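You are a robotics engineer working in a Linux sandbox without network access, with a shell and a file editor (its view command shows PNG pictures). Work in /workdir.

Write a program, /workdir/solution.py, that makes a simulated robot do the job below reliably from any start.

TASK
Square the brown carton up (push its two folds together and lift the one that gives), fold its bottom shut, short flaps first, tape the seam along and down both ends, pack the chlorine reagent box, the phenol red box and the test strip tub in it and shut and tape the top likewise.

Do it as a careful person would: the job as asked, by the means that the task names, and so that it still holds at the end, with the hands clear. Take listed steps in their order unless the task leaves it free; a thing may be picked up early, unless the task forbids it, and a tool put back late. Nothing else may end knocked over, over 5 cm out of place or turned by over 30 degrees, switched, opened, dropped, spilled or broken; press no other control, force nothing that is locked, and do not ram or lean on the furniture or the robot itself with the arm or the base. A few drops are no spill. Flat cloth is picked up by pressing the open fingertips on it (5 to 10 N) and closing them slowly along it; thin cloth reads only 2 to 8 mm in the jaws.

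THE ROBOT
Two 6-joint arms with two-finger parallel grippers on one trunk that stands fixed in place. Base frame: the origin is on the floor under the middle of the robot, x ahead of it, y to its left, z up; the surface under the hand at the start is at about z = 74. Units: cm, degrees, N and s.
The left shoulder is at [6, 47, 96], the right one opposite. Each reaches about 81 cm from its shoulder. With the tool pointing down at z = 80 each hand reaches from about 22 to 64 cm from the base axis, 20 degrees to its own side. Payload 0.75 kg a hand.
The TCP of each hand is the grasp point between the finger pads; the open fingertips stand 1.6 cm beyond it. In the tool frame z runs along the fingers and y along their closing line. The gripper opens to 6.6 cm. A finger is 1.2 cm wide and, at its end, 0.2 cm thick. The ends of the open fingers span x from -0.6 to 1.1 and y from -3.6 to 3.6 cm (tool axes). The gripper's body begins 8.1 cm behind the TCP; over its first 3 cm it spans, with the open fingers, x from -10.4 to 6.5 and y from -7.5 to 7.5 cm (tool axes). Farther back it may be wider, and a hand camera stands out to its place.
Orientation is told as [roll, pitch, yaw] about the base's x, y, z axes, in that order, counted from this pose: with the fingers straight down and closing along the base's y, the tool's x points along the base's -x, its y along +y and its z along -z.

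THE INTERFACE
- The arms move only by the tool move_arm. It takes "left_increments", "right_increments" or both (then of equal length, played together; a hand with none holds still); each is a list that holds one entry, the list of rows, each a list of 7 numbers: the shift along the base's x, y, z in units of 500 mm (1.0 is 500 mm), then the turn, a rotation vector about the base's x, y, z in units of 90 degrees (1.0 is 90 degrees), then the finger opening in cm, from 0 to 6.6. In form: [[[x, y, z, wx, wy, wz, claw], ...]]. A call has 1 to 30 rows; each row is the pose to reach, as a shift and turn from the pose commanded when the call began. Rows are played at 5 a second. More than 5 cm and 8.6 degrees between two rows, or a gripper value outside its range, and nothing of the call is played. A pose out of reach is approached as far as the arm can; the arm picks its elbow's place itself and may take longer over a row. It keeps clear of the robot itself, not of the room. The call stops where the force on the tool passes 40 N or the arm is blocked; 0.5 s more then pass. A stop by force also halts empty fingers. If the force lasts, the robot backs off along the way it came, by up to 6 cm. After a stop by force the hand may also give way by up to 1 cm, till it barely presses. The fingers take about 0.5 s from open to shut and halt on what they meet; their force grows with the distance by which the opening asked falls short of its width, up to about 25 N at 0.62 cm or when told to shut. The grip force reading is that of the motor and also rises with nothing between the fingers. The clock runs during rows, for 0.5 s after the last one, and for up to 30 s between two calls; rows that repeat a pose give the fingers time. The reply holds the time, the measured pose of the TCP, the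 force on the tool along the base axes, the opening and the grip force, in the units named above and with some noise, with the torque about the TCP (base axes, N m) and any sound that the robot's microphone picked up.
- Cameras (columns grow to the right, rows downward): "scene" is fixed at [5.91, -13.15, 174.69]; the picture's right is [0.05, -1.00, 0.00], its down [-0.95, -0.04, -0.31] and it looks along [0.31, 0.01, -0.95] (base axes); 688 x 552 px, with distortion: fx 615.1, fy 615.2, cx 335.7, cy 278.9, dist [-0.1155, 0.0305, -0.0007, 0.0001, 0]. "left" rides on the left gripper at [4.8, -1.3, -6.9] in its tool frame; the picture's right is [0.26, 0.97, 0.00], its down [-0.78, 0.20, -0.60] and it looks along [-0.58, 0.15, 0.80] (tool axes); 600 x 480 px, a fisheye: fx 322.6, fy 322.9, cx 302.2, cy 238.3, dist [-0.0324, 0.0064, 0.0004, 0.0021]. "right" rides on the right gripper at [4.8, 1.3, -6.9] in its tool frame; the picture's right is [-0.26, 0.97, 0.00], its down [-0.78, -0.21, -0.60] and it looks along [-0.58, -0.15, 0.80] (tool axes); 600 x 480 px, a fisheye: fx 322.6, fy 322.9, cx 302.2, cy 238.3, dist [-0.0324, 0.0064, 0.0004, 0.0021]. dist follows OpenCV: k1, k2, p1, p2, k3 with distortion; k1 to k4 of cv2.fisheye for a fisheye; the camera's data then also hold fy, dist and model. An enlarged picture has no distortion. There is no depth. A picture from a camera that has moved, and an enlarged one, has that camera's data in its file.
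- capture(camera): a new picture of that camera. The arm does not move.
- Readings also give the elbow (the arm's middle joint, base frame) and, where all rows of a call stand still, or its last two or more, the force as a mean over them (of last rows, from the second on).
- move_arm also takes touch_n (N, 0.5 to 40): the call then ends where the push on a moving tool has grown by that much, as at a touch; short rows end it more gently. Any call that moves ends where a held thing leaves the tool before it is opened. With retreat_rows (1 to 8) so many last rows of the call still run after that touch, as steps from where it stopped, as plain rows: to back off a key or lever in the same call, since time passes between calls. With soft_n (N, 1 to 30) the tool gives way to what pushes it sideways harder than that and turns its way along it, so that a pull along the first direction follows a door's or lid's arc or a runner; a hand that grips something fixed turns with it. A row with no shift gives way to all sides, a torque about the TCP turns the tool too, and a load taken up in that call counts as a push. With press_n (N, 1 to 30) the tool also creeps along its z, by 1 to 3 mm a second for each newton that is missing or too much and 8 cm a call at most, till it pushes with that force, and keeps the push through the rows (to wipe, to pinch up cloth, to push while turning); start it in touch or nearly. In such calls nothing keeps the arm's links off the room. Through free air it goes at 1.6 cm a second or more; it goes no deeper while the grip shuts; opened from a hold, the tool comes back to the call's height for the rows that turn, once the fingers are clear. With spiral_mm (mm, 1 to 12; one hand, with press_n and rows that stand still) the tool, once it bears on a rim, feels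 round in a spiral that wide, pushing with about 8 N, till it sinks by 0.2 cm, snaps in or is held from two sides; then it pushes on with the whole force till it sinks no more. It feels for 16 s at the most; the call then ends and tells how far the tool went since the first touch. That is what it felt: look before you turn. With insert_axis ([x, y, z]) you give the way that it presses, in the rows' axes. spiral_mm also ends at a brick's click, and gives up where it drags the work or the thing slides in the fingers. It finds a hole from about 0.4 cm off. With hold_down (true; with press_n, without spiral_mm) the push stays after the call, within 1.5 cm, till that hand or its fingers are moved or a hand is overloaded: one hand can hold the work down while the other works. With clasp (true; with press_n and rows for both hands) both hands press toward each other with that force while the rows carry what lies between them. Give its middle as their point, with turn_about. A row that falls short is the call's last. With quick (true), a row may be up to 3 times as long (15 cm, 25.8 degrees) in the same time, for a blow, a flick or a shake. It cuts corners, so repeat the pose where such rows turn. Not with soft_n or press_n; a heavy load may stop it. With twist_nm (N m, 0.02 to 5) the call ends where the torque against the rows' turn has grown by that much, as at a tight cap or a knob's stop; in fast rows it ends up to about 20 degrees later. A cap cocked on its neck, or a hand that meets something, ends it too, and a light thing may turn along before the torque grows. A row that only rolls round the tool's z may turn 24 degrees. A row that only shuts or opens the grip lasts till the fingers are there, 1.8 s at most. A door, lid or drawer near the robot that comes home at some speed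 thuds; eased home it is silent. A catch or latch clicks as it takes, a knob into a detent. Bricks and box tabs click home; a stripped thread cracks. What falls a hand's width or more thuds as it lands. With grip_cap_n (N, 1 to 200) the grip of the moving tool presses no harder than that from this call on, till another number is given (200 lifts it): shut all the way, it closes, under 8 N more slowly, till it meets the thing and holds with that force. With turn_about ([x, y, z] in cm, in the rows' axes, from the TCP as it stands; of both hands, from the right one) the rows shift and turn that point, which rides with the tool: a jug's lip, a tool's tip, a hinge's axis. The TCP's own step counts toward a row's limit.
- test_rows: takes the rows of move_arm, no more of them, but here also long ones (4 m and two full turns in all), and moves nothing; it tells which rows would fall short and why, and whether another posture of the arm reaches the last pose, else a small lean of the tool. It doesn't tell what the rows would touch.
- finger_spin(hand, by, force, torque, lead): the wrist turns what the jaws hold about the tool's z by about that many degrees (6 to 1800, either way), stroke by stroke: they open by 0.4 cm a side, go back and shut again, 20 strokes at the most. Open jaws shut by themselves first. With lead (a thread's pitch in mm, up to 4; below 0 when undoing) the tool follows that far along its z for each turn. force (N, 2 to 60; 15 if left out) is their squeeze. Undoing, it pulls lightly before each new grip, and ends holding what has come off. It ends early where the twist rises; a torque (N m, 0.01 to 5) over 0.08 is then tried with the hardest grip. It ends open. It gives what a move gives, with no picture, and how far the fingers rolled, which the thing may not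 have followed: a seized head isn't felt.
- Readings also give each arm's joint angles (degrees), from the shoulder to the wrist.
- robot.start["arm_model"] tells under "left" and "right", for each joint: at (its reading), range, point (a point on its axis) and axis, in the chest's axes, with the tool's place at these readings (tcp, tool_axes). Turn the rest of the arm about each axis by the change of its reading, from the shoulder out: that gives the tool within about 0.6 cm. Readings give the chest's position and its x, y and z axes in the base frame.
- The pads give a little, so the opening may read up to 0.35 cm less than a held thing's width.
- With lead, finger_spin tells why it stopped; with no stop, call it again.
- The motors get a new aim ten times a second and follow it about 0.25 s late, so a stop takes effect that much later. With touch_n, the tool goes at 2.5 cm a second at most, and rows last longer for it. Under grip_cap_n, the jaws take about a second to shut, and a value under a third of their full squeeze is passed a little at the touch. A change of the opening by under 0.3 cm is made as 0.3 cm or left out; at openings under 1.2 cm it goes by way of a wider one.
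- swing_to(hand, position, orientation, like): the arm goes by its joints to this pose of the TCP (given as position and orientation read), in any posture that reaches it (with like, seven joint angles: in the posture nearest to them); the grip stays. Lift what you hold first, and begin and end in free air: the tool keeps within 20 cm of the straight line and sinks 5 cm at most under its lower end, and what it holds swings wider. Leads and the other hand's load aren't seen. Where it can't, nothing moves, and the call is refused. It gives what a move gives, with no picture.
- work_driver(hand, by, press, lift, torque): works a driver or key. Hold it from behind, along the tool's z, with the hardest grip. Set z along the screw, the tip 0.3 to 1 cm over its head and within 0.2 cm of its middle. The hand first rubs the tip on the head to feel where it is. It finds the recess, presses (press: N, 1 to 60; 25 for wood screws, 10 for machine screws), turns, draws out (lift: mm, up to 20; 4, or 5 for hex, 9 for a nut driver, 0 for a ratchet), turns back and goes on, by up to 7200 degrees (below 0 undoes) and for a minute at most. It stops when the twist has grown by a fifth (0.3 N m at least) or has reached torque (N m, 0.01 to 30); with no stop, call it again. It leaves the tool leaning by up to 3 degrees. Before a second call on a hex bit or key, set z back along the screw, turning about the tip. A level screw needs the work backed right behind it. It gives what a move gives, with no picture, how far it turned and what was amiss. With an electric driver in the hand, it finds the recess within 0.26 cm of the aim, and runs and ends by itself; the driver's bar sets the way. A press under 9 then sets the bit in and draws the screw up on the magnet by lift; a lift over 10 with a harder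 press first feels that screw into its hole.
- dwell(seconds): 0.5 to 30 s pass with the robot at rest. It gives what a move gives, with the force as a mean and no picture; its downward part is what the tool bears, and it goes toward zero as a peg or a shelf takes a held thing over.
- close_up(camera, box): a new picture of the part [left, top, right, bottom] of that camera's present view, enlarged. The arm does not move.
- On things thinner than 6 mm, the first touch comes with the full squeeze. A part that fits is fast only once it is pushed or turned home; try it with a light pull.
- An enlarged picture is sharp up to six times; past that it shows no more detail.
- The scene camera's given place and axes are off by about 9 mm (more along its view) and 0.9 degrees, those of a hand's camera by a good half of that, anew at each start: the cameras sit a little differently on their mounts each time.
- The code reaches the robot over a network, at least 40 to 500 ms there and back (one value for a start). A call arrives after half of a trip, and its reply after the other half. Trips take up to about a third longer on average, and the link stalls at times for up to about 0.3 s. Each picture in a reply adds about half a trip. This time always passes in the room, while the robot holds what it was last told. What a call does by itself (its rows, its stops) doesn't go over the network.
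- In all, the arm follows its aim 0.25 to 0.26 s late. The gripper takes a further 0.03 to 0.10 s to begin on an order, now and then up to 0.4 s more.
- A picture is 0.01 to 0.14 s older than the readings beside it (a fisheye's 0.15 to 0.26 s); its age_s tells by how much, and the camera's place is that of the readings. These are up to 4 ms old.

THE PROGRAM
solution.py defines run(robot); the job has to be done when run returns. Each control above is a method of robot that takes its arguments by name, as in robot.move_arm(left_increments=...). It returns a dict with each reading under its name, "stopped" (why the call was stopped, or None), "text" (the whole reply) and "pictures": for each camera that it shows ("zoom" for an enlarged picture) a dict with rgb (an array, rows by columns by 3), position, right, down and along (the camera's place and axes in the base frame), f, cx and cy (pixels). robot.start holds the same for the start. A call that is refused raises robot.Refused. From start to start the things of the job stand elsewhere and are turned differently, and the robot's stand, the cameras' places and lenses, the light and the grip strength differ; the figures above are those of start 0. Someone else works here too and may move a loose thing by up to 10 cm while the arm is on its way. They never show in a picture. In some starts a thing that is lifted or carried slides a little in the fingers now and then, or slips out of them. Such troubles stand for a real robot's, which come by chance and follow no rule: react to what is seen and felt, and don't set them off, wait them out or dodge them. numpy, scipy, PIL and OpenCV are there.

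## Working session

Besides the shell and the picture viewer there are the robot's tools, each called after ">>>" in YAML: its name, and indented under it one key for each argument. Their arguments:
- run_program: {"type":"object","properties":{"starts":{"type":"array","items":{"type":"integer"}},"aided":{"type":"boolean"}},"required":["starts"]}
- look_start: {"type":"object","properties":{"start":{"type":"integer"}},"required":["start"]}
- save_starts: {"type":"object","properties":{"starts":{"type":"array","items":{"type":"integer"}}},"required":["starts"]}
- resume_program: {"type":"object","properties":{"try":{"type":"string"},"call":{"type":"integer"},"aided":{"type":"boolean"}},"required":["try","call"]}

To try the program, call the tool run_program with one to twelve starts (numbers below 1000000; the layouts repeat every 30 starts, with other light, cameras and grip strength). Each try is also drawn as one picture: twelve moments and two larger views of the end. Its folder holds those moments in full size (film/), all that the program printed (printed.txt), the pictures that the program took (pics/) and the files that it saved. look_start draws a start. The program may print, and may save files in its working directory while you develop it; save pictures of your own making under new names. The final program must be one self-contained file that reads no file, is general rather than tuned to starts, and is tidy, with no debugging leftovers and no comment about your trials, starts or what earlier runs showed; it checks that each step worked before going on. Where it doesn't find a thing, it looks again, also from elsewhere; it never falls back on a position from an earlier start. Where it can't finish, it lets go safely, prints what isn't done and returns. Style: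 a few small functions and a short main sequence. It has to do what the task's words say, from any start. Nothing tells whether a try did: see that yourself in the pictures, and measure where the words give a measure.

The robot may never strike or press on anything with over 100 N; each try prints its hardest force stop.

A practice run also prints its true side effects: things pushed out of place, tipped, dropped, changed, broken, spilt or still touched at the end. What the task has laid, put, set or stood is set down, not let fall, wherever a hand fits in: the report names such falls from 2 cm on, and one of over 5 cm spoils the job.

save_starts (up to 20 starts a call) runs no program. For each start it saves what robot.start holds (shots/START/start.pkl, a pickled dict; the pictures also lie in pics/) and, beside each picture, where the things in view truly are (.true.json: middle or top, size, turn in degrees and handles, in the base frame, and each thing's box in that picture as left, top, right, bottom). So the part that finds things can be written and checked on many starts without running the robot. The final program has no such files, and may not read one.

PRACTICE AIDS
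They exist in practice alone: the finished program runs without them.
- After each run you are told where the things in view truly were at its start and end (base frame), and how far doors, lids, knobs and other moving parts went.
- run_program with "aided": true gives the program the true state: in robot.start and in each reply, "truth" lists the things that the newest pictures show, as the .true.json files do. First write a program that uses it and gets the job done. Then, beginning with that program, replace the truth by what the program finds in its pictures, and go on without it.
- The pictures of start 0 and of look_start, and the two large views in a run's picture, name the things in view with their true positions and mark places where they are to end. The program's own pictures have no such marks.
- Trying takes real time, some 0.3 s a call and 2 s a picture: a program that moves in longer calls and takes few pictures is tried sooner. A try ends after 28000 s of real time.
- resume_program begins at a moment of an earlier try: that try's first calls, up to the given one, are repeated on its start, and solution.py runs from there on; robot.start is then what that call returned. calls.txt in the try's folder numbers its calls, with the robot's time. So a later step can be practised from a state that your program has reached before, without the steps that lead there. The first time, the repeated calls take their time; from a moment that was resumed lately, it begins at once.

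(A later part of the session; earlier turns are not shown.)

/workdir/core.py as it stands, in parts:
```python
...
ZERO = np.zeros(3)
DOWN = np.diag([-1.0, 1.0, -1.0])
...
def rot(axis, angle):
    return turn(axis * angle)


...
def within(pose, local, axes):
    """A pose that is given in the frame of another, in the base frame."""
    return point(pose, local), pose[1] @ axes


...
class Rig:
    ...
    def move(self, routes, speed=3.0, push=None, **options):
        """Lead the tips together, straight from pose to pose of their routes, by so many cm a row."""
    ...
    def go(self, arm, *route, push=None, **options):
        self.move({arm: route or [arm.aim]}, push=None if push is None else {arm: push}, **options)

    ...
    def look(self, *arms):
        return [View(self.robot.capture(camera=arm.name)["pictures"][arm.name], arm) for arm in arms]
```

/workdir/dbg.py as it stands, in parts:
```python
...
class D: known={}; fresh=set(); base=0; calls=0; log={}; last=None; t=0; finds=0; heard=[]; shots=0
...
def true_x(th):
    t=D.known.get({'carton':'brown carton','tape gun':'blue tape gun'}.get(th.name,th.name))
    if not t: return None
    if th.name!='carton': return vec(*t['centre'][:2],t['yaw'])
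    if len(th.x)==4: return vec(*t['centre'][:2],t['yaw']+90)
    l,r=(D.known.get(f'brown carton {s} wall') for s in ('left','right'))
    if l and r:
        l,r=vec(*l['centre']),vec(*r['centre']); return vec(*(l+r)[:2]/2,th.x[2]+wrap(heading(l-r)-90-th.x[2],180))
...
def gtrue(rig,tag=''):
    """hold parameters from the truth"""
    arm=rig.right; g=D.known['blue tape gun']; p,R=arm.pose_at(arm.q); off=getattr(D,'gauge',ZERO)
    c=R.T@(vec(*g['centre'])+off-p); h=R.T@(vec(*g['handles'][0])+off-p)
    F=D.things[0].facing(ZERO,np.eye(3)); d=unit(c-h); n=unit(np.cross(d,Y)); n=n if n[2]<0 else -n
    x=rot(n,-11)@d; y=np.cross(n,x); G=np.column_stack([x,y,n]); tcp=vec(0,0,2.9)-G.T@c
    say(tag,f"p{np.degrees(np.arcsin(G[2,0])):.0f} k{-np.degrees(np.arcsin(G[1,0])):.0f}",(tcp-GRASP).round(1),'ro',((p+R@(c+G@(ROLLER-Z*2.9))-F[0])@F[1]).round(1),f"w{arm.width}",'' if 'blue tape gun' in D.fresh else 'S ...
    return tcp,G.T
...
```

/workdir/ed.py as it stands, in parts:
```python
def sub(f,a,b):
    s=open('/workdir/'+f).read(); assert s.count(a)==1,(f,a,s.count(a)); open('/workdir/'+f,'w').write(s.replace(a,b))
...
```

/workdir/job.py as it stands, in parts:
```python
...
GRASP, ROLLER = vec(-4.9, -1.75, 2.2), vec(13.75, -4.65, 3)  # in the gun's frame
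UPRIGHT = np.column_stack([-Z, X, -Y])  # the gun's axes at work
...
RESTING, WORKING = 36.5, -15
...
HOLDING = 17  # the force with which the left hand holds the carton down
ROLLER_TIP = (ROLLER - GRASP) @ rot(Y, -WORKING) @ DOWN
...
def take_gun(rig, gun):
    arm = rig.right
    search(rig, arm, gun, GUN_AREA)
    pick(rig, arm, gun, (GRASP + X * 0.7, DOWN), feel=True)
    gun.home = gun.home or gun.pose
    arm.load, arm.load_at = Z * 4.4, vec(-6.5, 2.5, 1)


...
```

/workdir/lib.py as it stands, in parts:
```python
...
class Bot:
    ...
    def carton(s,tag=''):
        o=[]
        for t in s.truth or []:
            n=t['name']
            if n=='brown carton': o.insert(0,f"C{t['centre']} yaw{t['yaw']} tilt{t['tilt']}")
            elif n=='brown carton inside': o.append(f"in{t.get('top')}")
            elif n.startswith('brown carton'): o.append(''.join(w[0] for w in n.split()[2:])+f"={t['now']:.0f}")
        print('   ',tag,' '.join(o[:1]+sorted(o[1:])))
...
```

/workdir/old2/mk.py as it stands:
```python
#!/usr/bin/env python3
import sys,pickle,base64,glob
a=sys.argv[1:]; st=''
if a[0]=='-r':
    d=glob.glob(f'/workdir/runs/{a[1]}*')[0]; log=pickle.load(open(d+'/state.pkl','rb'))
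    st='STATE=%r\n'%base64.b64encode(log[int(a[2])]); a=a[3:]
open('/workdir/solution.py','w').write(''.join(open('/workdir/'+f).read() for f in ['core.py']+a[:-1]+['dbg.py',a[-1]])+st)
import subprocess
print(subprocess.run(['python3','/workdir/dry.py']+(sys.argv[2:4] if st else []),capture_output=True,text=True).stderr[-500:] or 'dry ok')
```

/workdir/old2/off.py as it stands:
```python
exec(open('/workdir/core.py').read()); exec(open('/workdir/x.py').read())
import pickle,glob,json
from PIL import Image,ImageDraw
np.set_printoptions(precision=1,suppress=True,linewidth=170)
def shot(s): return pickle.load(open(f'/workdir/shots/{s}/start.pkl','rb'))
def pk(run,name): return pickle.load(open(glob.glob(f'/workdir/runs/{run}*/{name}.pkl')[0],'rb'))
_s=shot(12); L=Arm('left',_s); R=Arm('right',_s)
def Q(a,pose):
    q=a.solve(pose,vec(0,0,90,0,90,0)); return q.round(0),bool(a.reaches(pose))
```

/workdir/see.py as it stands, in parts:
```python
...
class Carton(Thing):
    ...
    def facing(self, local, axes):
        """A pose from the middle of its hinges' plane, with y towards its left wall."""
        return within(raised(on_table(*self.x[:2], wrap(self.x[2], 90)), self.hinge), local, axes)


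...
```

```bash
cd /workdir; cat dbg.py; cat mk.py; cat x1.py; cat x5.py; cat lg tr_ ms; ls
```

```text
# ---- dev harness
import pickle, base64, time, traceback, sys
from PIL import Image
np.set_printoptions(precision=2,suppress=True,linewidth=200)
class D: known={}; fresh=set(); base=0; calls=0; log={}; last=None; t=0; finds=0; heard=[]; shots=0
LOG=sys.stdout if 'dry' in __import__('os').getcwd() else open('log.txt','w')
def say(*a): print(f'[{D.base+D.calls}]',' '.join(' '.join(str(x) for x in a).split()).replace('[ ','[').replace('. ',' ').replace('.]',']').replace(' ]',']'),file=LOG,flush=True)
class Spy:
    def __init__(s,r): s.r=r; s.start=r.start; s.Refused=r.Refused; s.see(r.start)
    def see(s,r):
        if 'truth' in r: D.known.update({t['name']:t for t in r['truth']}); D.fresh={t['name'] for t in r['truth']}
        if 'left_position' in r: D.last={k:v for k,v in r.items() if k!='pictures'}
        h=[l[7:] for l in r.get('text','').split('\n') if l.startswith('heard')]; D.heard+=h
        if r.get('stopped'): say('STOP',r['stopped'][:130])
        elif ' short' in r.get('text',''): say('TEXT',[l[:200] for l in r['text'].split('\n') if 'short' in l])
    def __getattr__(s,n):
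        def f(**k):
            r=getattr(s.r,n)(**k); D.calls+=1
            if D.calls>globals().get('CAP',1e9): say('CAP'); raise SystemExit
            s.see(r); return r
        return f
def flaps():
    fl={}
    for n,t in D.known.items():
        n=n.split()
        if n[0]=='brown' and 'now' in t:
            k=''.join(w[0] for w in n[2:]); fl['W' if k[1]=='w' else k[:2]]=180-t['now'] if k=='bw' else t['now']
    return ' '.join(f'{k}={v:.0f}' for k,v in sorted(fl.items()) if abs(v)>0.7)
def true_x(th):
    t=D.known.get({'carton':'brown carton','tape gun':'blue tape gun'}.get(th.name,th.name))
    if not t: return None
    if th.name!='carton': return vec(*t['centre'][:2],t['yaw'])
    if len(th.x)==4: return vec(*t['centre'][:2],t['yaw']+90)
    l,r=(D.known.get(f'brown carton {s} wall') for s in ('left','right'))
    if l and r:
        l,r=vec(*l['centre']),vec(*r['centre']); return vec(*(l+r)[:2]/2,th.x[2]+wrap(heading(l-r)-90-th.x[2],180))
def line(tag='',*arms):
    o=tag
    for a in arms: o+=f" {a.name[0].upper()}{a.pose[0].round(1)} e{a.error.round(1)} F{np.round(D.last[a.name+'_force'])}"+(f" w{a.width}" if a.grip<6.6 else '')
    t=D.known.get('brown carton'); h=D.heard[:]; D.heard.clear()
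    say(o,f"C{t['centre']} y{t['yaw']:.0f} t{t['tilt']}" if t else '',flaps(),h or '')
def keep(file,views,**k):
    pickle.dump(dict(views=[(dict(v.lens,rgb=cv2.imencode('.jpg',v.lens['rgb'],[1,95])[1]),v.arm.name,v.q,v.arm.errors) for v in views],whites={v.arm.name:v.arm.whites[:15] for v in views},known=D.known,**k),open(file+'.pkl','wb'))
_fit=fit
def fit(*a,**k):
    x,D.support=_fit(*a,**k)
    D.fitx=x; D.best=max(getattr(D,'best',0),D.support)
    if len(x)>20: say('calib',D.support.round(2),len(a[0]),'L',x[3:18].round(1),'R',x[18:].round(1)); keep('calib',a[0])
    return x,D.support
_find=Thing.find
def find(th,views,*a,**k):
    x0=th.x.copy(); n=f'f{D.base+D.calls:04d}'; keep(n,views,name=th.name,x=x0,hinge=getattr(th,'hinge',None)); D.best=0
    try: r=_find(th,views,*a,**k)
    except Trouble: say('NOT FOUND',th.name,round(float(D.best),2),true_x(th)); raise
    t=true_x(th); d='?' if t is None else np.r_[th.x[:2]-t[:2],0 if 'tub' in th.name else wrap(th.x[2]-t[2])].round(1)
    if th.name=='carton' and t is not None: D.gauge=vec(*d[:2],0)
    say('find',th.name[:6],''.join(v.arm.name[0] for v in views),th.x.round(1),'err',d,f's{D.best:.2f} moved {r:.1f}',flaps() if th.name=='carton' else '',*[h for h in D.heard if '=' in h]); D.heard[:]=[h for h in D.heard if '=' not in h]; return r
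Thing.find=find
_stayed=Thing.stayed
def stayed(th,views):
    keep(f'f{D.base+D.calls:04d}',views,name=th.name,x=th.x,hinge=getattr(th,'hinge',None)); r=_stayed(th,views)
    if not r or D.support<0.7: say('stayed',r,round(float(D.support),2),(D.fitx-th.x).round(1))
    return r
Thing.stayed=stayed
_recover=recover
def recover(rig):
    e=sys.exc_info()[1]; say('TROUBLE',e,[f.name for f in traceback.extract_tb(e.__traceback__)][1:4] if e else ''); line('',*rig.arms)
    if globals().get('STRICT'): raise SystemExit
    _recover(rig)
_play=Rig.play
def play(rig,tracks,*a,**k):
    for arm,rows in tracks.items():
        for q in rows:
            if (q<JOINT_RANGE[:,0]-3).any() or (q>JOINT_RANGE[:,1]+3).any(): say('RANGE',arm.name,q.round(0),[f.name for f in traceback.extract_stack()][-5:-1]); break
    _play(rig,tracks,*a,**k); st=traceback.extract_stack(); fs=[f for f in st if f.name in TRACE]
    if fs and 'brown carton' in D.known and not any(f.name in ('withdraw','swing','settle','rise') for f in st):
        f=fs[-1]; c=D.things[0]; t=true_x(c); P=c.pose; o=f'{f.name[:6]}:{(f.line or "")[4:22]}|'
        for arm in tracks: o+=f" {arm.name[0].upper()}{((arm.pose[0]-P[0])@P[1]).round(2)} e{(arm.error@P[1]).round(1)} F{np.round(D.last[arm.name+'_force'])}"+(f" w{arm.width}" if arm.grip<6.6 else '')
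        h=D.heard[:]; D.heard.clear(); tt=D.known['brown carton']
        say(o,'C',np.r_[((vec(*t[:2],74)-P[0])@P[1])[:2],wrap(t[2]-c.x[2])].round(1) if t is not None else '',f"z{tt['centre'][2]} t{tt['tilt']}",flaps(),h or '')
Rig.play=play; TRACE=()
def snap(rig,c,name=None,at=None,half=90):
    v=rig.look(c)[0]; p=v.lens
    if at is not None:
        u,w=v.project(vec(*at)); H,W=p['rgb'].shape[:2]; hv=half*H/W; u=np.clip(u,half,W-half); w=np.clip(w,hv,H-hv)
        p=rig.robot.close_up(camera=c.name,box=[int(u-half),int(w-hv),int(u+half),int(w+hv)])['pictures']['zoom']
    if name is None: name=f'a{D.shots:02d}'; D.shots+=1
    Image.fromarray(p['rgb']).save(name+'.png'); keep(name,[v]); return v
def mark(rig,things,tag):
    st=([{k:v for k,v in o.__dict__.items() if k not in('model','robot','stand','left','right','arms')} for o in (rig.left,rig.right,rig,*things)],D.known,D.base+D.calls,D.last)
    D.log[tag]=pickle.dumps(st); pickle.dump(D.log,open('state.pkl','wb'))
def run(robot):
    st=pickle.loads(base64.b64decode(STATE)) if 'STATE' in globals() else None
    if st and 'left_position' not in robot.start: robot.start=dict(st[3],**robot.start)
    robot=Spy(robot); rig=Rig(robot); carton,items,gun=Carton(),contents(),Gun(); things=[carton,*items,gun]
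    if st:
        for o,d in zip((rig.left,rig.right,rig,*things),[d for d in st[0] if set(d)!={'errors'}]): o.__dict__.update(d)
        D.known,D.base=st[1],st[2]
        if len(carton.x)==7: carton.x=np.insert(carton.x,3,88); carton.spread=np.r_[carton.spread,12]
        if len(carton.x)>4: carton.model=standing(carton.hinge)
    D.rig,D.things=rig,things
    steps=work(rig,carton,items,gun)
    try:
        for i,(name,step,*args) in enumerate(steps):
            if i<FIRST: continue
            mark(rig,things,i); say(f'== {i} {name} t={D.last["clock"]:.0f}')
            if i>LAST: break
            attempt(rig,step,*args)
        else: mark(rig,things,len(steps)); say(f'== end t={D.last["clock"]:.0f}')
        if 'extra' in globals(): extra(rig,carton,items,gun)
    except Trouble as e: say('GAVE UP',e)
    except SystemExit: pass
    except Exception:
        if LOG is sys.stdout: raise
        say('CRASH',traceback.format_exc()[-900:]); print('crash')
def scene(rig,tag=None):
    p=rig.robot.capture(camera='scene')['pictures']['scene']
    Image.fromarray(p['rgb']).save(f's{D.shots:02d}.png'); D.shots+=1
    if tag is not None: line(tag,*rig.arms)
def gtrue(rig,tag=''):
    """hold parameters from the truth"""
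    arm=rig.right; g=D.known['blue tape gun']; p,R=arm.pose_at(arm.q); off=getattr(D,'gauge',ZERO)
    c=R.T@(vec(*g['centre'])+off-p); h=R.T@(vec(*g['handles'][0])+off-p)
    F=D.things[0].facing(ZERO,np.eye(3)); d=unit(c-h); n=unit(np.cross(d,Y)); n=n if n[2]<0 else -n
    x=rot(n,-11)@d; y=np.cross(n,x); G=np.column_stack([x,y,n]); tcp=vec(0,0,2.9)-G.T@c
    say(tag,f"p{np.degrees(np.arcsin(G[2,0])):.0f} k{-np.degrees(np.arcsin(G[1,0])):.0f}",(tcp-GRASP).round(1),'ro',((p+R@(c+G@(ROLLER-Z*2.9))-F[0])@F[1]).round(1),f"w{arm.width}",'' if 'blue tape gun' in D.fresh else 'STALE',D.heard[:] or ''); D.heard.clear()
    return tcp,G.T
_filled=filled
def filled(rig,carton):
    a=_filled(rig,carton); t=true_x(carton); o=''
    if t is not None:
        T=on_table(*t[:2],wrap(t[2],90))
        for it in D.things[1:4]:
            k=D.known[it.name]; p=(vec(*k['centre'])-T[0])@T[1]
            if norm(p[:2])<13: o+=f" {it.name[:2]}{p.round(1)}y{wrap(k['yaw']-t[2],180):.0f}t{k['tilt']}"
    say('filled',a,o); return a
_bear=Rig.bear
def bear(rig,arm,force,most):
    _bear(rig,arm,force,most); f=traceback.extract_stack()[-2].name
    if f in('pick','loosen','stop_left_fold','drag'): D.heard.append(f'{f[:4]}{arm.name[0]}={arm.pose[0][2]-74:.2f}')
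Rig.bear=bear
#!/usr/bin/env python3
"""mk.py [-r TRY STEP] [-l LAST] [-s] [extra.py]"""
import sys,pickle,base64,glob,subprocess
a=sys.argv[1:]; tail='FIRST,LAST=0,99\n'; first=0; last=99; st=''; ex=''; dry=[]
while a:
    k=a.pop(0)
    if k=='-r':
        d=glob.glob(f'/workdir/runs/{a.pop(0)}*')[0]; tag=a.pop(0); tag=int(tag) if tag.isdigit() else tag; b=pickle.load(open(d+'/state.pkl','rb'))[tag]
        first=tag if isinstance(tag,int) else 99; st+='STATE=%r\n'%base64.b64encode(b); print('resume',d.split('/')[-1],'call',pickle.loads(b)[2]); dry=[d.split('start')[-1]]
    elif k=='-l': last=int(a.pop(0))
    elif k=='-t': st+='TRACE=%r\n'%a.pop(0).split(',')
    elif k=='-c': st+='CAP=%d\n'%int(a.pop(0))
    elif k=='-s': st+='STRICT=1\n'
    else: ex+=open(k).read()
src=''.join(open('/workdir/'+f).read() for f in ('core.py','see.py','job.py','main.py','dbg.py'))+ex+f'FIRST,LAST={first},{last}\n'+st
open('/workdir/solution.py','w').write(src)
r=subprocess.run(['python3','/workdir/dry.py']+dry,capture_output=True,text=True); print(r.stdout[-1500:],r.stderr[-1200:])
_pl=Rig.play
def pl(rig,tracks,*a,**k):
    _pl(rig,tracks,*a,**k); st=traceback.extract_stack()
    fs=[f for f in st if f.name in ('tape_end','tape_seam','set_gun','pick','lay_strip')]
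    if fs and not any(f.name in('settle','search','bear','recover','swing') for f in st) and 'blue tape gun' in D.known and rig.right in tracks and D.things[0].hinge:
        c=D.things[0]; F=c.facing(ZERO,np.eye(3)); o=f'{(fs[-1].line or "")[4:30]}|'; arm=rig.right
        o+=f" {((arm.pose[0]-F[0])@F[1]).round(1)} e{(arm.error@F[1]).round(1)}"
        gtrue(rig,o+f" T{D.last['right_ft_torque'][1]} F{norm(vec(*D.last['right_force'])):.0f} C{(true_x(c)-c.x[:3]+getattr(D,'gauge',0)).round(1)}")
    fs=[f for f in st if f.name=='lower_in']
    if fs and not any(f.name in('settle','search','pick','swivel') for f in st) and 'brown carton' in D.known:
        c=D.things[0]; F=c.facing(ZERO,np.eye(3)); arm=rig.left; t=true_x(c); T=on_table(*t[:2],wrap(t[2],90))
        o=f'{(fs[-1].line or "")[4:26]}| {((arm.pose[0]-F[0])@F[1]+Z*c.hinge).round(1)} e{(arm.error@F[1]).round(1)} F{np.round(D.last["left_force"])} w{arm.width} C{(t-c.x[:3]).round(1)}'
        for it in D.things[1:4]:
            k=D.known[it.name]; p=(vec(*k['centre'])-T[0])@T[1]
            if norm(p[:2])<13: o+=f" {it.name[:2]}{p.round(1)}y{wrap(k['yaw']-t[2],180):.0f}t{k['tilt']}"
        say(o,flaps().replace('bb=90','').replace('fb=90','').replace('lb=90','').replace('rb=90',''),D.heard[:] or ''); D.heard.clear()


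Rig.play=pl
_te=tape_end
def tape_end(rig,carton,end,*a):
    def shots():
        for arm in rig.arms: snap(rig,arm)
        p=rig.robot.close_up(camera='scene',box=[215,130,455,322])['pictures']['zoom']; Image.fromarray(p['rgb']).save(f'a{D.shots:02d}.png'); D.shots+=1; gtrue(rig,'shot')
    shots(); _te(rig,carton,end,*a); shots(); raise SystemExit
_rg=return_gun
def return_gun(*a): pass
#!/bin/bash
# lg RUN [from-step] [n]
for d in runs/$1*; do echo "#### $d"; grep -v '|' $d/log.txt | cut -c1-150 | awk -v s="== ${2:-2} " 'index($0,s){p=1} p||/TROUB|NOT|stayed|STOP|TEXT/' | head -${3:-36}; done
#!/bin/bash
# tr_ RUN from to
awk -F'[][]' -v a=$2 -v b=$3 '$2>=a && $2<=b' runs/$1*/log.txt | cut -c1-${4:-170}
#!/usr/bin/env python3
"""ms RUN glob [cols] [crop l,t,r,b] [size]"""
import sys,glob
from PIL import Image
a=sys.argv; fs=sorted(glob.glob(f'/workdir/runs/{a[1]}*/{a[2]}.png')); cols=int(a[3]) if len(a)>3 else 4
ims=[Image.open(f).convert('RGB') for f in fs]
if len(a)>4 and a[4]!='-': ims=[im.crop(tuple(map(int,a[4].split(',')))) for im in ims]
w=int(a[5]) if len(a)>5 else 1280//cols; h=w*ims[0].size[1]//ims[0].size[0]
W=Image.new('RGB',(w*min(cols,len(ims)),h*((len(ims)+cols-1)//cols)))
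for i,im in enumerate(ims): W.paste(im.resize((w,h),Image.LANCZOS),(i%cols*w,i//cols*h))
W.save('/workdir/v/m.jpg',quality=90); print(len(ims))
an20.py
an21.py
an22.py
an23.py
an24.py
an25.py
an26.py
an27.py
an28.py
an29.py
an30.py
an31.py
an32.py
an33.py
an34.py
an35.py
an36.py
an37.py
core.py
dbg.py
dev.py
dry.py
dry_extra.py
e1.py
ed.py
job.py
kin.py
lg
lib.py
main.py
mk.py
mk.sh
mont.py
ms
off.py
old
old2
pics
reg.py
runs
see.py
shots
solution.py
start0
tab.py
tr_
v
x.py
x1.py
x2.py
x3.py
x4.py
x5.py
```

```bash
cd /workdir; ls runs | tail -20; for r in 100 102 103; do echo "### $r"; cut -c1-210 runs/$r*/log.txt | head -40; done
```

```text
087_start12
088_start12
089_start12
090_start12
091_start12
092_start12
093_start12
094_start12
095_start12
096_start12
097_start12
098_start0
098_start1
098_start28
098_start5
099_start0
100_start1
101_start1
102_start1
103_start1
### 100
[442] == 7 tape the bottom t=779
[446] find carton lr [36.8 -6.1 75.9 93.3 88 88 45.3 47.9] err [-0 0 -0.5] s0.88 moved 0.4 W=88 bb=43 bt=-1 fb=46 ft=2 lb=88 lt=1 rb=88
[448] find tape g r [40.2 -59.1 11.1] err [-0.3 -0.3 1.1] s0.60 moved 71.4
[454] find tape g rrr [40.1 -59 9.4] err [-0.4 -0.2 -0.6] s0.60 moved 0.2
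[456] find tape g r [40.1 -59.1 11.8] err [-0.4 -0.3 1.8] s0.57 moved 0.2
[474] swing({arm: roller(carton,| [0.2 -34.1 7.3] e[-0.1 0.2 -0.3] T0.18 F8 C[-0.5 0.2 0.9] p31 k0 [-0.3 0.2 -0.6] ro [0.5 -22.2 -0.4] w1.98
[475] go(arm, roller(carton, (1,| [0.1 -25.9 5.4] e[-0.2 0.4 -0.2] T0.24 F9 C[-0.5 0.2 0.9] p31 k1 [-0.2 0.3 -0.6] ro [0.4 -14 -2.1] w1.98
[479] clench(arm, 0, 10)| [0.2 -26.3 5.4] e[-0.2 -0 -0.2] T-0.01 F8 C[-0.5 0.2 0.9] p31 k4 [-0.3 0.3 -0.7] ro [-0.7 -14.4 -2.2] w1.99
[480] go(arm, *[roller(carton, (| [1.6 -10.4 -2.1] e[0.6 0 -0.1] T0.14 F4 C[-0.5 0.7 2.8] p-13 k2 [-0.8 0.6 -1.2] ro [0.3 -11 -2.9] w1.92
[481] clench(arm, 0)| [1.5 -10.4 -2.1] e[0.5 0 -0.1] T0.14 F2 C[-0.5 0.7 2.8] p-13 k3 [-0.8 0.6 -1.2] ro [0 -11 -2.9] w1.88
[482] go(arm, roller(carton, (3,| [14.5 0.3 -5.2] e[-0 0.3 -0.2] T-0.03 F9 C[-0.5 0.7 2.8] p-12 k2 [-0.8 0.6 -1.2] ro [13.4 -0 -6.1] w1.86
[486] go(right, wall(1, *start),| [13.7 0.1 -4.5] e[-0 0.1 0.5] T-0.09 F10 C[-0.5 0.7 2.8] p-13 k2 [-1 0.5 -1.2] ro [12.5 -0.3 -5.4] w1.86
[487] move({right: [wall(-depth,| [10.8 0.1 -5.1] e[-0.2 0.1 -0.1] T-0.85 F18 C[-0.5 0.6 2.8] p-10 k-6 [-1 0.5 -1.2] ro [12.4 0.4 -6.6] w2.05
[488] go(right, wall(-depth, *fi| [10.5 0.1 -0.4] e[-0.6 0.1 -0.4] T-0.72 F17 C[-0.5 0.6 2.8] p-10 k-6 [-0.9 0.5 -1.2] ro [12.1 0.6 -1.6] w2.07 ['rip']
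[489] move({right: [wall(0.3, *f| [12.8 0.4 0.2] e[-0.2 0.4 0.2] T0.12 F11 C[-0.5 0.5 2.8] p-9 k0 [-1.1 0.5 -1.1] ro [12.4 1.1 -1] w1.86
[490] go(right, wall(1, *start),| [13.5 0.2 -5.2] e[-0.2 0.2 -0.2] T0.11 F10 C[-0.6 0.5 2.8] p-10 k0 [-1.2 0.4 -1.2] ro [13 0.8 -6.5] w1.86 ['snap']
[491] move({right: [wall(-depth,| [10.5 0.1 -5.5] e[-0.3 0.1 -0.5] T-0.93 F19 C[-0.6 0.4 2.5] p-8 k-6 [-1.2 0.4 -1.2] ro [12.2 1.1 -7.1] w2.03
[492] go(right, wall(-depth, *fi| [10 0.2 -0.7] e[-0.8 0.2 -0.7] T-0.73 F19 C[-0.6 0.4 2.5] p-8 k-7 [-1.2 0.4 -1.2] ro [11.9 1.6 -2.1] w2.07 ['rip']
[493] move({right: [wall(0.3, *f| [12.7 0.1 -0.1] e[-0.3 0.1 -0.1] T0.22 F8 C[-0.6 0.4 2.8] p-7 k0 [-1.4 0.3 -1.2] ro [12.4 1.7 -1.6] w1.84
[494] go(right, wall(1, *start),| [13.6 0.2 -5.1] e[-0.1 0.2 -0.1] T0.11 F10 C[-0.6 0.4 2.5] p-7 k1 [-1.4 0.4 -1.3] ro [12.9 1.6 -6.6] w1.84 ['snap']
[495] move({right: [wall(-depth,| [9.9 -0 -5.4] e[-0.6 -0 -0.4] T-0.94 F16 C[-0.8 0.4 2.5] p-6 k-7 [-1.5 0.4 -1.3] ro [11.8 1.9 -7.3] w2.07
[496] go(right, wall(-depth, *fi| [9.3 0.1 -0.7] e[-1.1 0.1 -0.7] T-0.79 F19 C[-0.9 0.4 2.5] p-5 k-8 [-1.4 0.4 -1.2] ro [11.7 2.3 -2.4] w2.11 ['rip, rip']
[497] move({right: [wall(0.3, *f| [12.8 0.4 -0.3] e[-0.2 0.4 -0.3] T0.2 F11 C[-0.9 0.4 2.5] p-5 k0 [-1.6 0.5 -1.3] ro [12.4 2.6 -2.1] w1.82
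[498] go(right, seam(12.8, 2.4, | [11.4 -0 3] e[1.2 -0 -0.3] T-0.36 F14 C[-0.9 0.4 2.5] p-5 k0 [-1.5 0.5 -1.3] ro [11.2 2.3 1.4] w1.82
[509] TROUBLE the right hand met nothing ['tape', 'lay_strip', 'tape_seam']
[509] L[29.1 -4.1 99.4] e[0.1 -0 1.5] F[1 -5 -1] w4.81 R[35.6 -61.6 88.3] e[-0.1 0.1 0.1] F[1 -2 -6] C[33.7, -12.7, 86.6] y-11 t90 W=89 bb=51 fb=53 lb=88 lt=1 rb=88 ['snap']
### 102
[442] == 7 tape the bottom t=779
[446] find carton lr [36.8 -6 75.8 93.3 88 88 45.5 47.7] err [-0.2 0.1 -0.5] s0.88 moved 0.4 W=92 bb=43 bt=-1 fb=46 ft=2 lb=88 lt=1 rb=88
[448] find tape g r [39.9 -59.1 9.6] err [-0.6 -0.3 -0.4] s0.95 moved 71.3
[454] find tape g rrr [40 -59.1 10] err [-0.5 -0.3 -0] s0.97 moved 0.1
[456] find tape g r [40 -59.1 9.8] err [-0.5 -0.3 -0.2] s0.93 moved 0.1
[457] go(arm, backed(item.at(*ho| [12.7 -54 -10.4] e[-0 0 -0.1] T0.18 F4 C[-0 -0 0.5] p-1 k0 [0.1 -0.3 4.9] ro [30.7 -49 -14.7] w6.59
[458] go(arm, item.at(*hold), sp| [12.7 -54 -15.3] e[-0 0.1 -0] T0.15 F4 C[-0 -0 0.5] p-1 k-0 [0.1 -0.3 0] ro [30.7 -49 -14.8] w6.59
[462] shift(arm, Z * (hold[0][2]| [12.5 -54 -15.2] e[-0.2 0.1 -0.1] T-0.18 F7 C[-0 -0 0.5] p-1 k-1 [-0 -0.3 0.1] ro [30.7 -49 -14.8] w6.59 ['pickr=1.88']
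[466] clench(arm, 0, item.squeez| [12.6 -54.2 -15.1] e[-0.1 -0.2 -0.1] T0.01 F2 C[-0 -0 0.5] p0 k-0 [-0 -0.4 0.2] ro [30.7 -48.9 -14.7] w2.19
[467] go(right, gun.at(GRASP + (| [5.9 -43.7 7] e[-0.1 0.1 -0.3] T0.05 F10 C[-0 -0 0.5] p38 k1 [-0.9 -0.5 0.2] ro [21.5 -42.6 -5] w2.17
[480] go(arm, roller(carton, (1,| [0.4 -26.2 5.1] e[0.1 0.1 -0.4] T0.26 F10 C[-0.1 0.4 0.7] p37 k1 [-1.1 0 0.3] ro [0.9 -11.1 -3.3] w2.17
[484] clench(arm, 0, 10)| [0.2 -26.3 5.6] e[-0.1 0.1 0.1] T0.05 F8 C[-0.1 0.4 0.7] p37 k1 [-1 -0 0.4] ro [0.7 -11.1 -2.8] w2.19
[485] go(arm, *[roller(carton, (| [0.9 -10.2 -2] e[-0.1 0.1 0] T0.11 F2 C[-0.1 0.4 0.7] p-16 k1 [-0.5 0 0.2] ro [0.7 -10.5 -2.4] w2.19
[486] clench(arm, 0)| [0.8 -10.1 -2.1] e[-0.2 0.2 -0.1] T0.1 F1 C[-0.1 0.5 1] p-17 k0 [-0.5 0 0.2] ro [0.7 -10.5 -2.5] w2.19
[487] go(arm, roller(carton, (3,| [14.1 0.2 -5.3] e[-0.4 0.2 -0.3] T0.06 F10 C[-0.1 0.5 1] p-16 k1 [-0.6 0 0.2] ro [13.9 -0 -5.8] w2.19
[493] shot p-17 k1 [-0.4 0 0.2] ro [14.3 -0.6 -5.4] w2.19
[494] go(right, wall(1, *start),| [13.9 0.1 -4.4] e[0.2 0.1 0.6] T-0.06 F9 C[-0.1 0.5 1] p-16 k1 [-0.5 0 0.2] ro [13.5 -0.2 -4.9] w2.19
[495] move({right: [wall(-depth,| [10.5 0.1 -5.1] e[-0.5 0.1 -0.1] T-0.61 F17 C[-0.2 0.4 0.7] p-15 k-6 [-0.8 -0 0.2] ro [12.5 0.3 -6.1] w2.32
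[496] go(right, wall(-depth, *fi| [10.2 0.1 -0.5] e[-0.9 0.1 -0.5] T-0.57 F17 C[-0.2 0.4 0.7] p-14 k-6 [-0.7 -0 0.2] ro [12.4 0.6 -1.3] w2.32 ['rip']
[497] move({right: [wall(0.3, *f| [13 0.3 0.2] e[-0 0.3 0.2] T0.07 F10 C[-0.2 0.4 0.7] p-13 k0 [-0.8 0.1 0.2] ro [12.8 1.2 -0.6] w2.19
[500] shot p-13 k-0 [-0.8 0 0.1] ro [13 1.1 -0.7] w2.19
### 103
[442] == 7 tape the bottom t=779
[446] find carton lr [36.8 -6 75.8 93.3 88 88 45.5 47.7] err [-0.2 0.1 -0.5] s0.88 moved 0.4 W=92 bb=43 bt=-1 fb=46 ft=2 lb=88 lt=1 rb=88
[448] find tape g r [39.9 -59.1 9.7] err [-0.6 -0.3 -0.3] s0.95 moved 71.3
[454] find tape g rrr [40 -59.1 10] err [-0.5 -0.3 -0] s0.98 moved 0.1
[456] find tape g r [40 -59.1 9.8] err [-0.5 -0.3 -0.2] s0.93 moved 0.1
[457] go(arm, backed(item.at(*ho| [12.9 -54 -10.6] e[-0.1 -0 -0.1] T0.21 F4 C[-0 -0 0.5] p-1 k-0 [0.3 -0.4 4.9] ro [30.7 -49 -14.8] w6.59
[458] go(arm, item.at(*hold), sp| [12.8 -54 -15.5] e[-0.1 -0 -0] T0.16 F4 C[-0 -0 0.5] p-1 k-0 [0.3 -0.4 -0] ro [30.7 -49 -14.8] w6.59
[462] shift(arm, Z * (hold[0][2]| [12.6 -53.9 -15.4] e[-0.4 0.1 -0.2] T-0.2 F6 C[-0 -0 0.5] p-1 k-1 [0 -0.2 0.1] ro [30.7 -49 -14.8] w6.59 ['pickr=1.86']
[465] clench(arm, 0, item.squeez| [12.9 -54 -15.3] e[0 0 0] T0.06 F4 C[-0 -0 0.5] p0 k0 [0.3 -0.3 0.2] ro [30.7 -48.8 -14.7] w2.17
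[466] go(right, gun.at(GRASP + (| [6.1 -43.8 7] e[0 0 -0.3] T0.05 F10 C[-0 -0 0.5] p37 k1 [-0.4 -0.4 0.3] ro [21.5 -42.7 -4.5] w2.17
[482] go(arm, roller(carton, (1,| [0.2 -26.1 5.3] e[-0.1 0.2 -0.3] T0.27 F10 C[-0.1 0.3 0.9] p37 k-0 [-0.5 0 0.4] ro [1 -11.3 -2.8] w2.17
[486] clench(arm, 0, 10)| [0.2 -26.4 5.4] e[-0.2 -0.1 -0.2] T0.22 F9 C[-0 0.3 1] p37 k1 [-0.5 0 0.5] ro [0.6 -11.7 -2.7] w2.19
[487] go(arm, *[roller(carton, (| [1.4 -9.7 -2.1] e[0.4 0.1 -0.1] T0.13 F2 C[0 0.6 2.8] p-17 k4 [-0.3 -0 0.4] ro [0.1 -9.8 -2.2] w2.3
[488] clench(arm, 0)| [1.4 -9.6 -2.1] e[0.4 0.1 -0.1] T0.14 F1 C[0 0.6 2.8] p-17 k4 [-0.2 -0.1 0.4] ro [0.1 -9.8 -2.2] w2.26
[489] go(arm, roller(carton, (3,| [14.4 0.2 -5.1] e[-0.1 0.2 -0.1] T0.0 F11 C[0 0.6 2.5] p-16 k4 [-0.3 0.1 0.4] ro [13.1 1.5 -5.4] w2.24
[493] go(right, wall(1, *start),| [13.7 0 -4.9] e[0 0 0.1] T-0.08 F11 C[0 0.6 2.5] p-13 k1 [-0.4 -0 0.5] ro [13.4 2.1 -5.3] w2.2
[494] move({right: [wall(-depth,| [10.7 -0.1 -5.4] e[-0.2 -0.1 -0.4] T-0.76 F20 C[-0.1 0.5 2.5] p-10 k-5 [-0.6 -0 0.5] ro [12.5 2.9 -6.3] w2.3
[495] go(right, wall(-depth, *fi| [9.9 0.2 -0.7] e[-1 0.2 -0.7] T-0.53 F19 C[-0.2 0.5 2.5] p-8 k-7 [-0.6 0 0.4] ro [12.3 4.1 -1.4] w2.34
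[496] move({right: [wall(0.3, *f| [13 0 -0] e[-0 0 -0] T0.22 F10 C[-0.2 0.5 2.8] p-7 k0 [-0.9 0.1 0.4] ro [12.8 4.1 -0.8] w2.19
[497] go(right, wall(1, *start),| [13.6 0.1 -5] e[-0.1 0.1 0] T0.16 F10 C[-0.2 0.5 2.5] p-7 k0 [-0.8 0 0.4] ro [13.4 3 -5.7] w2.19
[498] move({right: [wall(-depth,| [10 0 -5.3] e[-0.6 0 -0.3] T-0.75 F20 C[-0.3 0.5 2.5] p-7 k-7 [-0.9 0 0.4] ro [12.3 3.1 -6.6] w2.34
[499] go(right, wall(-depth, *fi| [9.1 0.3 -0.9] e[-1.5 0.3 -0.9] T-0.54 F16 C[-0.3 0.7 3.9] p-7 k-9 [-0.9 0 0.3] ro [12 3.6 -1.8] w2.38
[500] move({right: [wall(0.3, *f| [12.9 0.2 -0.3] e[-0.1 0.2 -0.3] T0.25 F11 C[-0.3 0.7 3.9] p-6 k1 [-1.2 0 0.3] ro [12.7 3.4 -1.3] w2.19
[501] go(right, wall(1, *start),| [13.6 0.1 -5.2] e[-0.1 0.1 -0.2] T0.09 F10 C[-0.3 0.7 3.9] p-7 k-0 [-1.2 0.1 0.3] ro [13.5 2.3 -6.3] w2.19
[502] move({right: [wall(-depth,| [8.9 0.2 -5.5] e[-1.5 0.2 -0.5] T-0.69 F17 C[-0.4 0.7 3.9] p-6 k-10 [-1.4 -0 0.3] ro [12.1 2.8 -7.2] w2.41
[503] go(right, wall(-depth, *fi| [8.4 0.4 -0.9] e[-1.9 0.4 -0.9] T-0.59 F16 C[-0.4 0.7 3.9] p-6 k-11 [-1.4 0.1 0.3] ro [12.1 3 -2.3] w2.43
[504] move({right: [wall(0.3, *f| [12.9 0.4 -0.2] e[-0.1 0.4 -0.2] T0.12 F10 C[-0.4 0.7 3.9] p-5 k0 [-1.6 0 0.3] ro [12.9 3 -1.6] w2.19
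[512] TROUBLE the tape does not stick to the end wall ['tape', 'lay_strip', 'tape_end']
[512] L[28.9 -4.3 99.6] e[-0.2 -0.2 1.7] F[1 -3 -2] w4.83 R[35.4 -61.7 88] e[-0 -0.1 -0.2] F[1 -0 -5] C[35.1, -13.0, 86.6] y-10 t90 W=88 bb=51 fb=52 lb=88 lt=1 rb=88
```

```bash
cd /workdir; ls runs/102_start1 runs/102_start1/film; ./ms 102 'a0*' 3; ls start0/pics; cat start0/pics/000_scene.true.json 2>/dev/null | head -50
```

```text
runs/102_start1:
a00.pkl
a00.png
a01.pkl
a01.png
a02.png
a03.pkl
a03.png
a04.pkl
a04.png
a05.png
calls.txt
f0446.pkl
f0448.pkl
f0454.pkl
f0456.pkl
f0470.pkl
film
film.png
log.txt
pics
printed.txt
solution.py
state.pkl

runs/102_start1/film:
00_779s.png
01_779s.png
02_822s.png
03_822s.png
04_822s.png
05_822s.png
06_866s.png
07_866s.png
08_866s.png
09_866s.png
10_875s.png
11_875s.png
6
000_left.json
000_left.png
000_right.json
000_right.png
000_scene.json
000_scene.png
```

View /workdir/v/m.jpg

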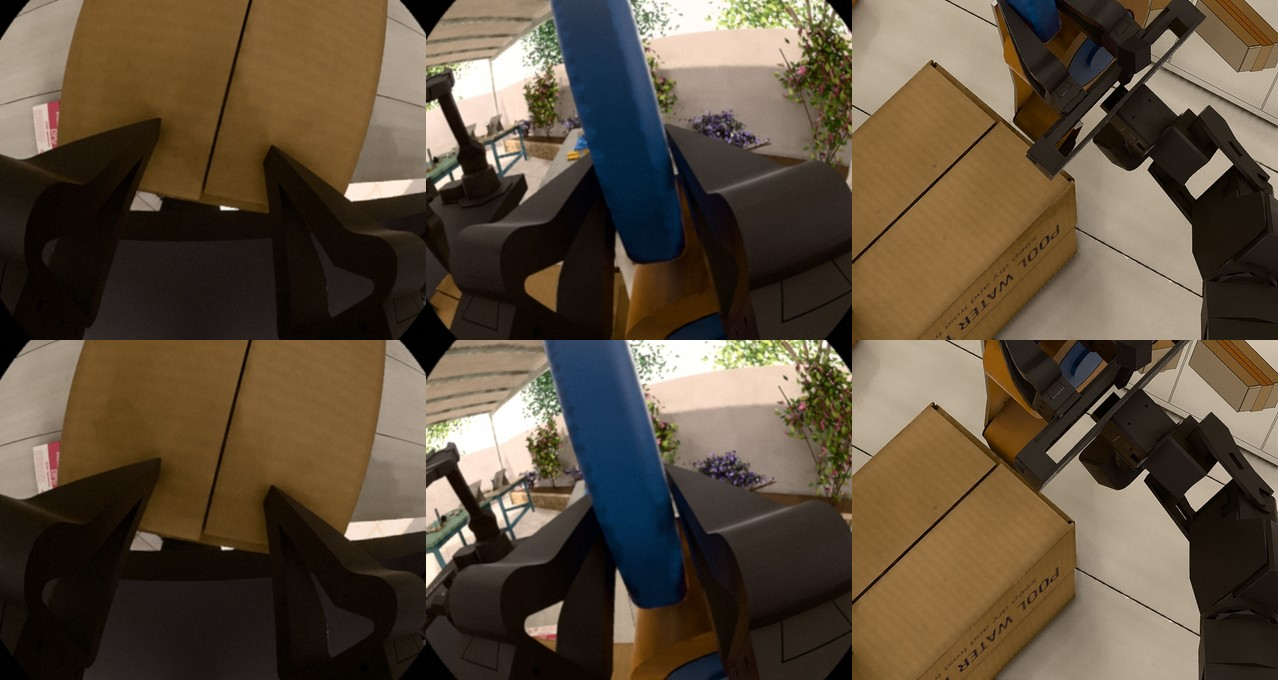

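```bash
cd /workdir; cat off.py; cat an36.py; ls runs/102_start1/pics | head -30; ls v | head -50
```

```text
exec(open('/workdir/core.py').read()); exec(open('/workdir/see.py').read())
import pickle,glob,json,time
from PIL import Image,ImageDraw
np.set_printoptions(precision=2,suppress=True,linewidth=170)
def shot(s): return pickle.load(open(f'/workdir/shots/{s}/start.pkl','rb'))
def pk(run,name): return pickle.load(open(glob.glob(f'/workdir/runs/{run}*/{name}.pkl')[0],'rb'))
def truth(s):
    k={}
    for f in glob.glob(f'/workdir/shots/{s}/pics/*.true.json'): k.update({t['name']:t for t in json.load(open(f))['things']})
    return k
_s=shot(12); L=Arm('left',_s); R=Arm('right',_s)
def Q(a,pose): return a.solve(pose).round(0),bool(a.reaches(pose))
def overlay(v,model,x,crop=True,size=500,reach=3):
    P=edge_points(model.shape(x)); i,n,w,_=v.match(model,P,reach); px=v.project(P).reshape(-1,2); p=px[i]
    lo=np.clip(px.min(0)-15,0,None) if crop else vec(0,0); hi=np.minimum(px.max(0)+15,v.hidden.shape[::-1]) if crop else vec(*v.hidden.shape[::-1])
    d=max(20,(hi-lo).max()); k=size/d; lo=lo.astype(int)
    im=Image.fromarray(v.lens['rgb']).transform((size,size),Image.AFFINE,(1/k,0,lo[0],0,1/k,lo[1]),Image.BICUBIC); D=ImageDraw.Draw(im)
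    for a,ww in zip(p,w):
        a=(a+.5-lo)*k; D.ellipse([a[0]-1.3,a[1]-1.3,a[0]+1.3,a[1]+1.3],fill=(0,255,0) if abs(ww)<2.5 else (255,0,0))
    return im
def sheet(ims,cols=4,out='/workdir/v/m.jpg'):
    w,h=ims[0].size; W=Image.new('RGB',(w*min(cols,len(ims)),h*((len(ims)+cols-1)//cols)))
    for i,im in enumerate(ims): W.paste(im,(i%cols*w,i//cols*h))
    W.save(out,quality=90)
def views_of(run,name):
    d=pk(run,name); C={'left':Arm('left',_s),'right':Arm('right',_s)}; V=[]
    for lens,n,q,e in d['views']:
        if n=='scene': continue
        C[n].q=q; C[n].errors=e; C[n].whites=list(d.get('whites',{}).get(n,C[n].whites)); V.append(View(dict(lens,rgb=cv2.imdecode(lens['rgb'],1)),C[n]))
    return V,d
from off import *
import re
for run in ('098_start0','098_start1','096_start12','087_start12'):
    L=open(glob.glob(f'runs/{run}*/log.txt')[0]).read()
    for m in list(re.finditer(r'\[(\d+)\] (find|NOT FOUND) tape g',L))[:4]:
        V,d=views_of(run,'f%04d'%int(m[1])); t=d['known']['blue tape gun']; g=Gun(); g.x=d['x']; t0=time.time()
        try: g.find(V); print(run,len(V),d['x'].round(0),round(fit(V,g.model,g.x,g.spread)[1],2),(g.x-(*t['centre'][:2],t['yaw'])).round(1),round(time.time()-t0,1))
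        except Trouble: print(run,'not found')
495_right.json
495_right.png
498_left.json
498_left.png
499_right.json
499_right.png
501_right.json
501_right.png
503_right.json
503_right.png
505_right.json
505_right.png
507_right.json
507_right.png
509_right.json
509_right.png
524_left.json
524_left.png
545_left.json
545_left.png
546_right.json
546_right.png
547_zoom.json
547_zoom.png
553_left.json
553_left.png
554_right.json
554_right.png
555_zoom.json
555_zoom.png
all0.jpg
all1.jpg
cal.pkl
fm_left.npy
fm_right.npy
id.pkl
layouts.json
m.jpg
p17.png
p26.png
p27.png
p28.png
see_old.py
x12.pkl
x22.pkl
x3.pkl
```

```bash
cd /workdir; ./ms 102 'pics/5*_right' 4
```

```text
7
```

View /workdir/v/m.jpg

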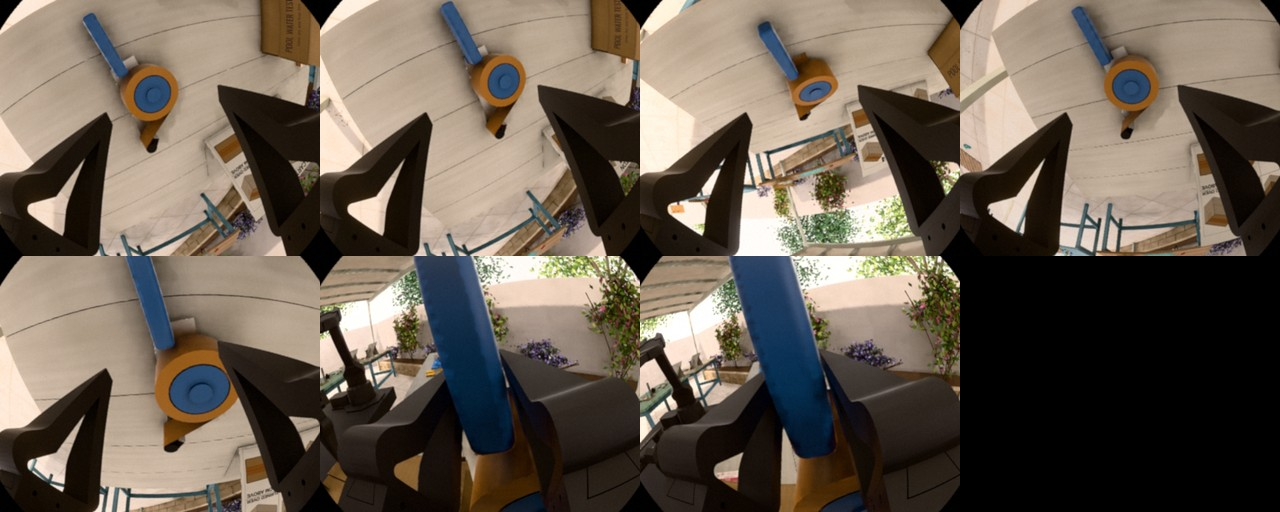

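```bash
cd /workdir; cat ed.py; python3 - <<'E'
from ed import *
sub('job.py','(GRASP + X * 0.7, DOWN)','(GRASP, DOWN)')
E
cat > x6.py <<'E'
def tape_end(rig,carton,end,start,finish):
    left,right=rig.arms; out=carton.facing(ZERO,np.eye(3))[1][:,0]
    def wall(off,height,lean,twist=0):
        axes=rot(Y,-WORKING)@DOWN
        return within(carton.facing((12.7+off,0,height),rot(Z,twist)@rot(Y,-lean)@UPRIGHT),GRASP-ROLLER+axes@ROLLER_TIP,axes)
    def fix(tag):
        tcp,GT=gtrue(rig,tag); right.tip=GT.T@(ROLLER-tcp)
    def dy(): return (true_x(carton)-carton.x[:3])[2].round(1)
    for tw,force in TESTS:
        rips,depth=rig.rips,force*0.28
        rig.look(right); fix(f'before tw{tw} f{force} dyaw{dy()}')
        t=tw+dy()
        rig.go(right,wall(1.5,*start,t),speed=1,hold=1)
        rig.move({right:[wall(-depth,*start,t)],left:[left.aim]},push={right:-out*force,left:out*3-Z*HOLDING},speed=0.5,hold=2)
        T=D.last['right_ft_torque'][1]
        rig.go(right,wall(-depth,*finish,t),speed=0.4,hold=1)
        gtrue(rig,f"   RIPS {rig.rips-rips} T{T} {D.last['right_ft_torque'][1]}")
        rig.move({right:[wall(1,*finish,t)],left:[left.aim]},push={right:ZERO,left:-Z*HOLDING},speed=0.5)
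        rig.go(right,wall(1.5,*start,t),speed=1,hold=1)
    raise SystemExit
def return_gun(*a): pass
TESTS=[(6,6.5),(3,6.5),(0,6.5),(-3,6.5),(-6,6.5),(0,5),(0,3.5),(-9,6.5),(9,6.5)]
E
python3 mk.py -r 098_start1 7 -l 7 -s -c 200 x6.py 2>&1 | tail -5
```

```text
def sub(f,a,b):
    s=open('/workdir/'+f).read(); assert s.count(a)==1,(f,a,s.count(a)); open('/workdir/'+f,'w').write(s.replace(a,b))
def cut(f,a,b,new):
    """replace from the start of a up to (not including) b"""
    s=open('/workdir/'+f).read(); assert s.count(a)==1,(f,a,s.count(a)); i=s.index(a); j=s.index(b,i+1) if b else len(s); open('/workdir/'+f,'w').write(s[:i]+new+s[j:])
  File "/workdir/solution.py", line 1529, in fix
    tcp,GT=gtrue(rig,tag); right.tip=GT.T@(ROLLER-tcp)
    ^^^^^^
TypeError: cannot unpack non-iterable int object
```

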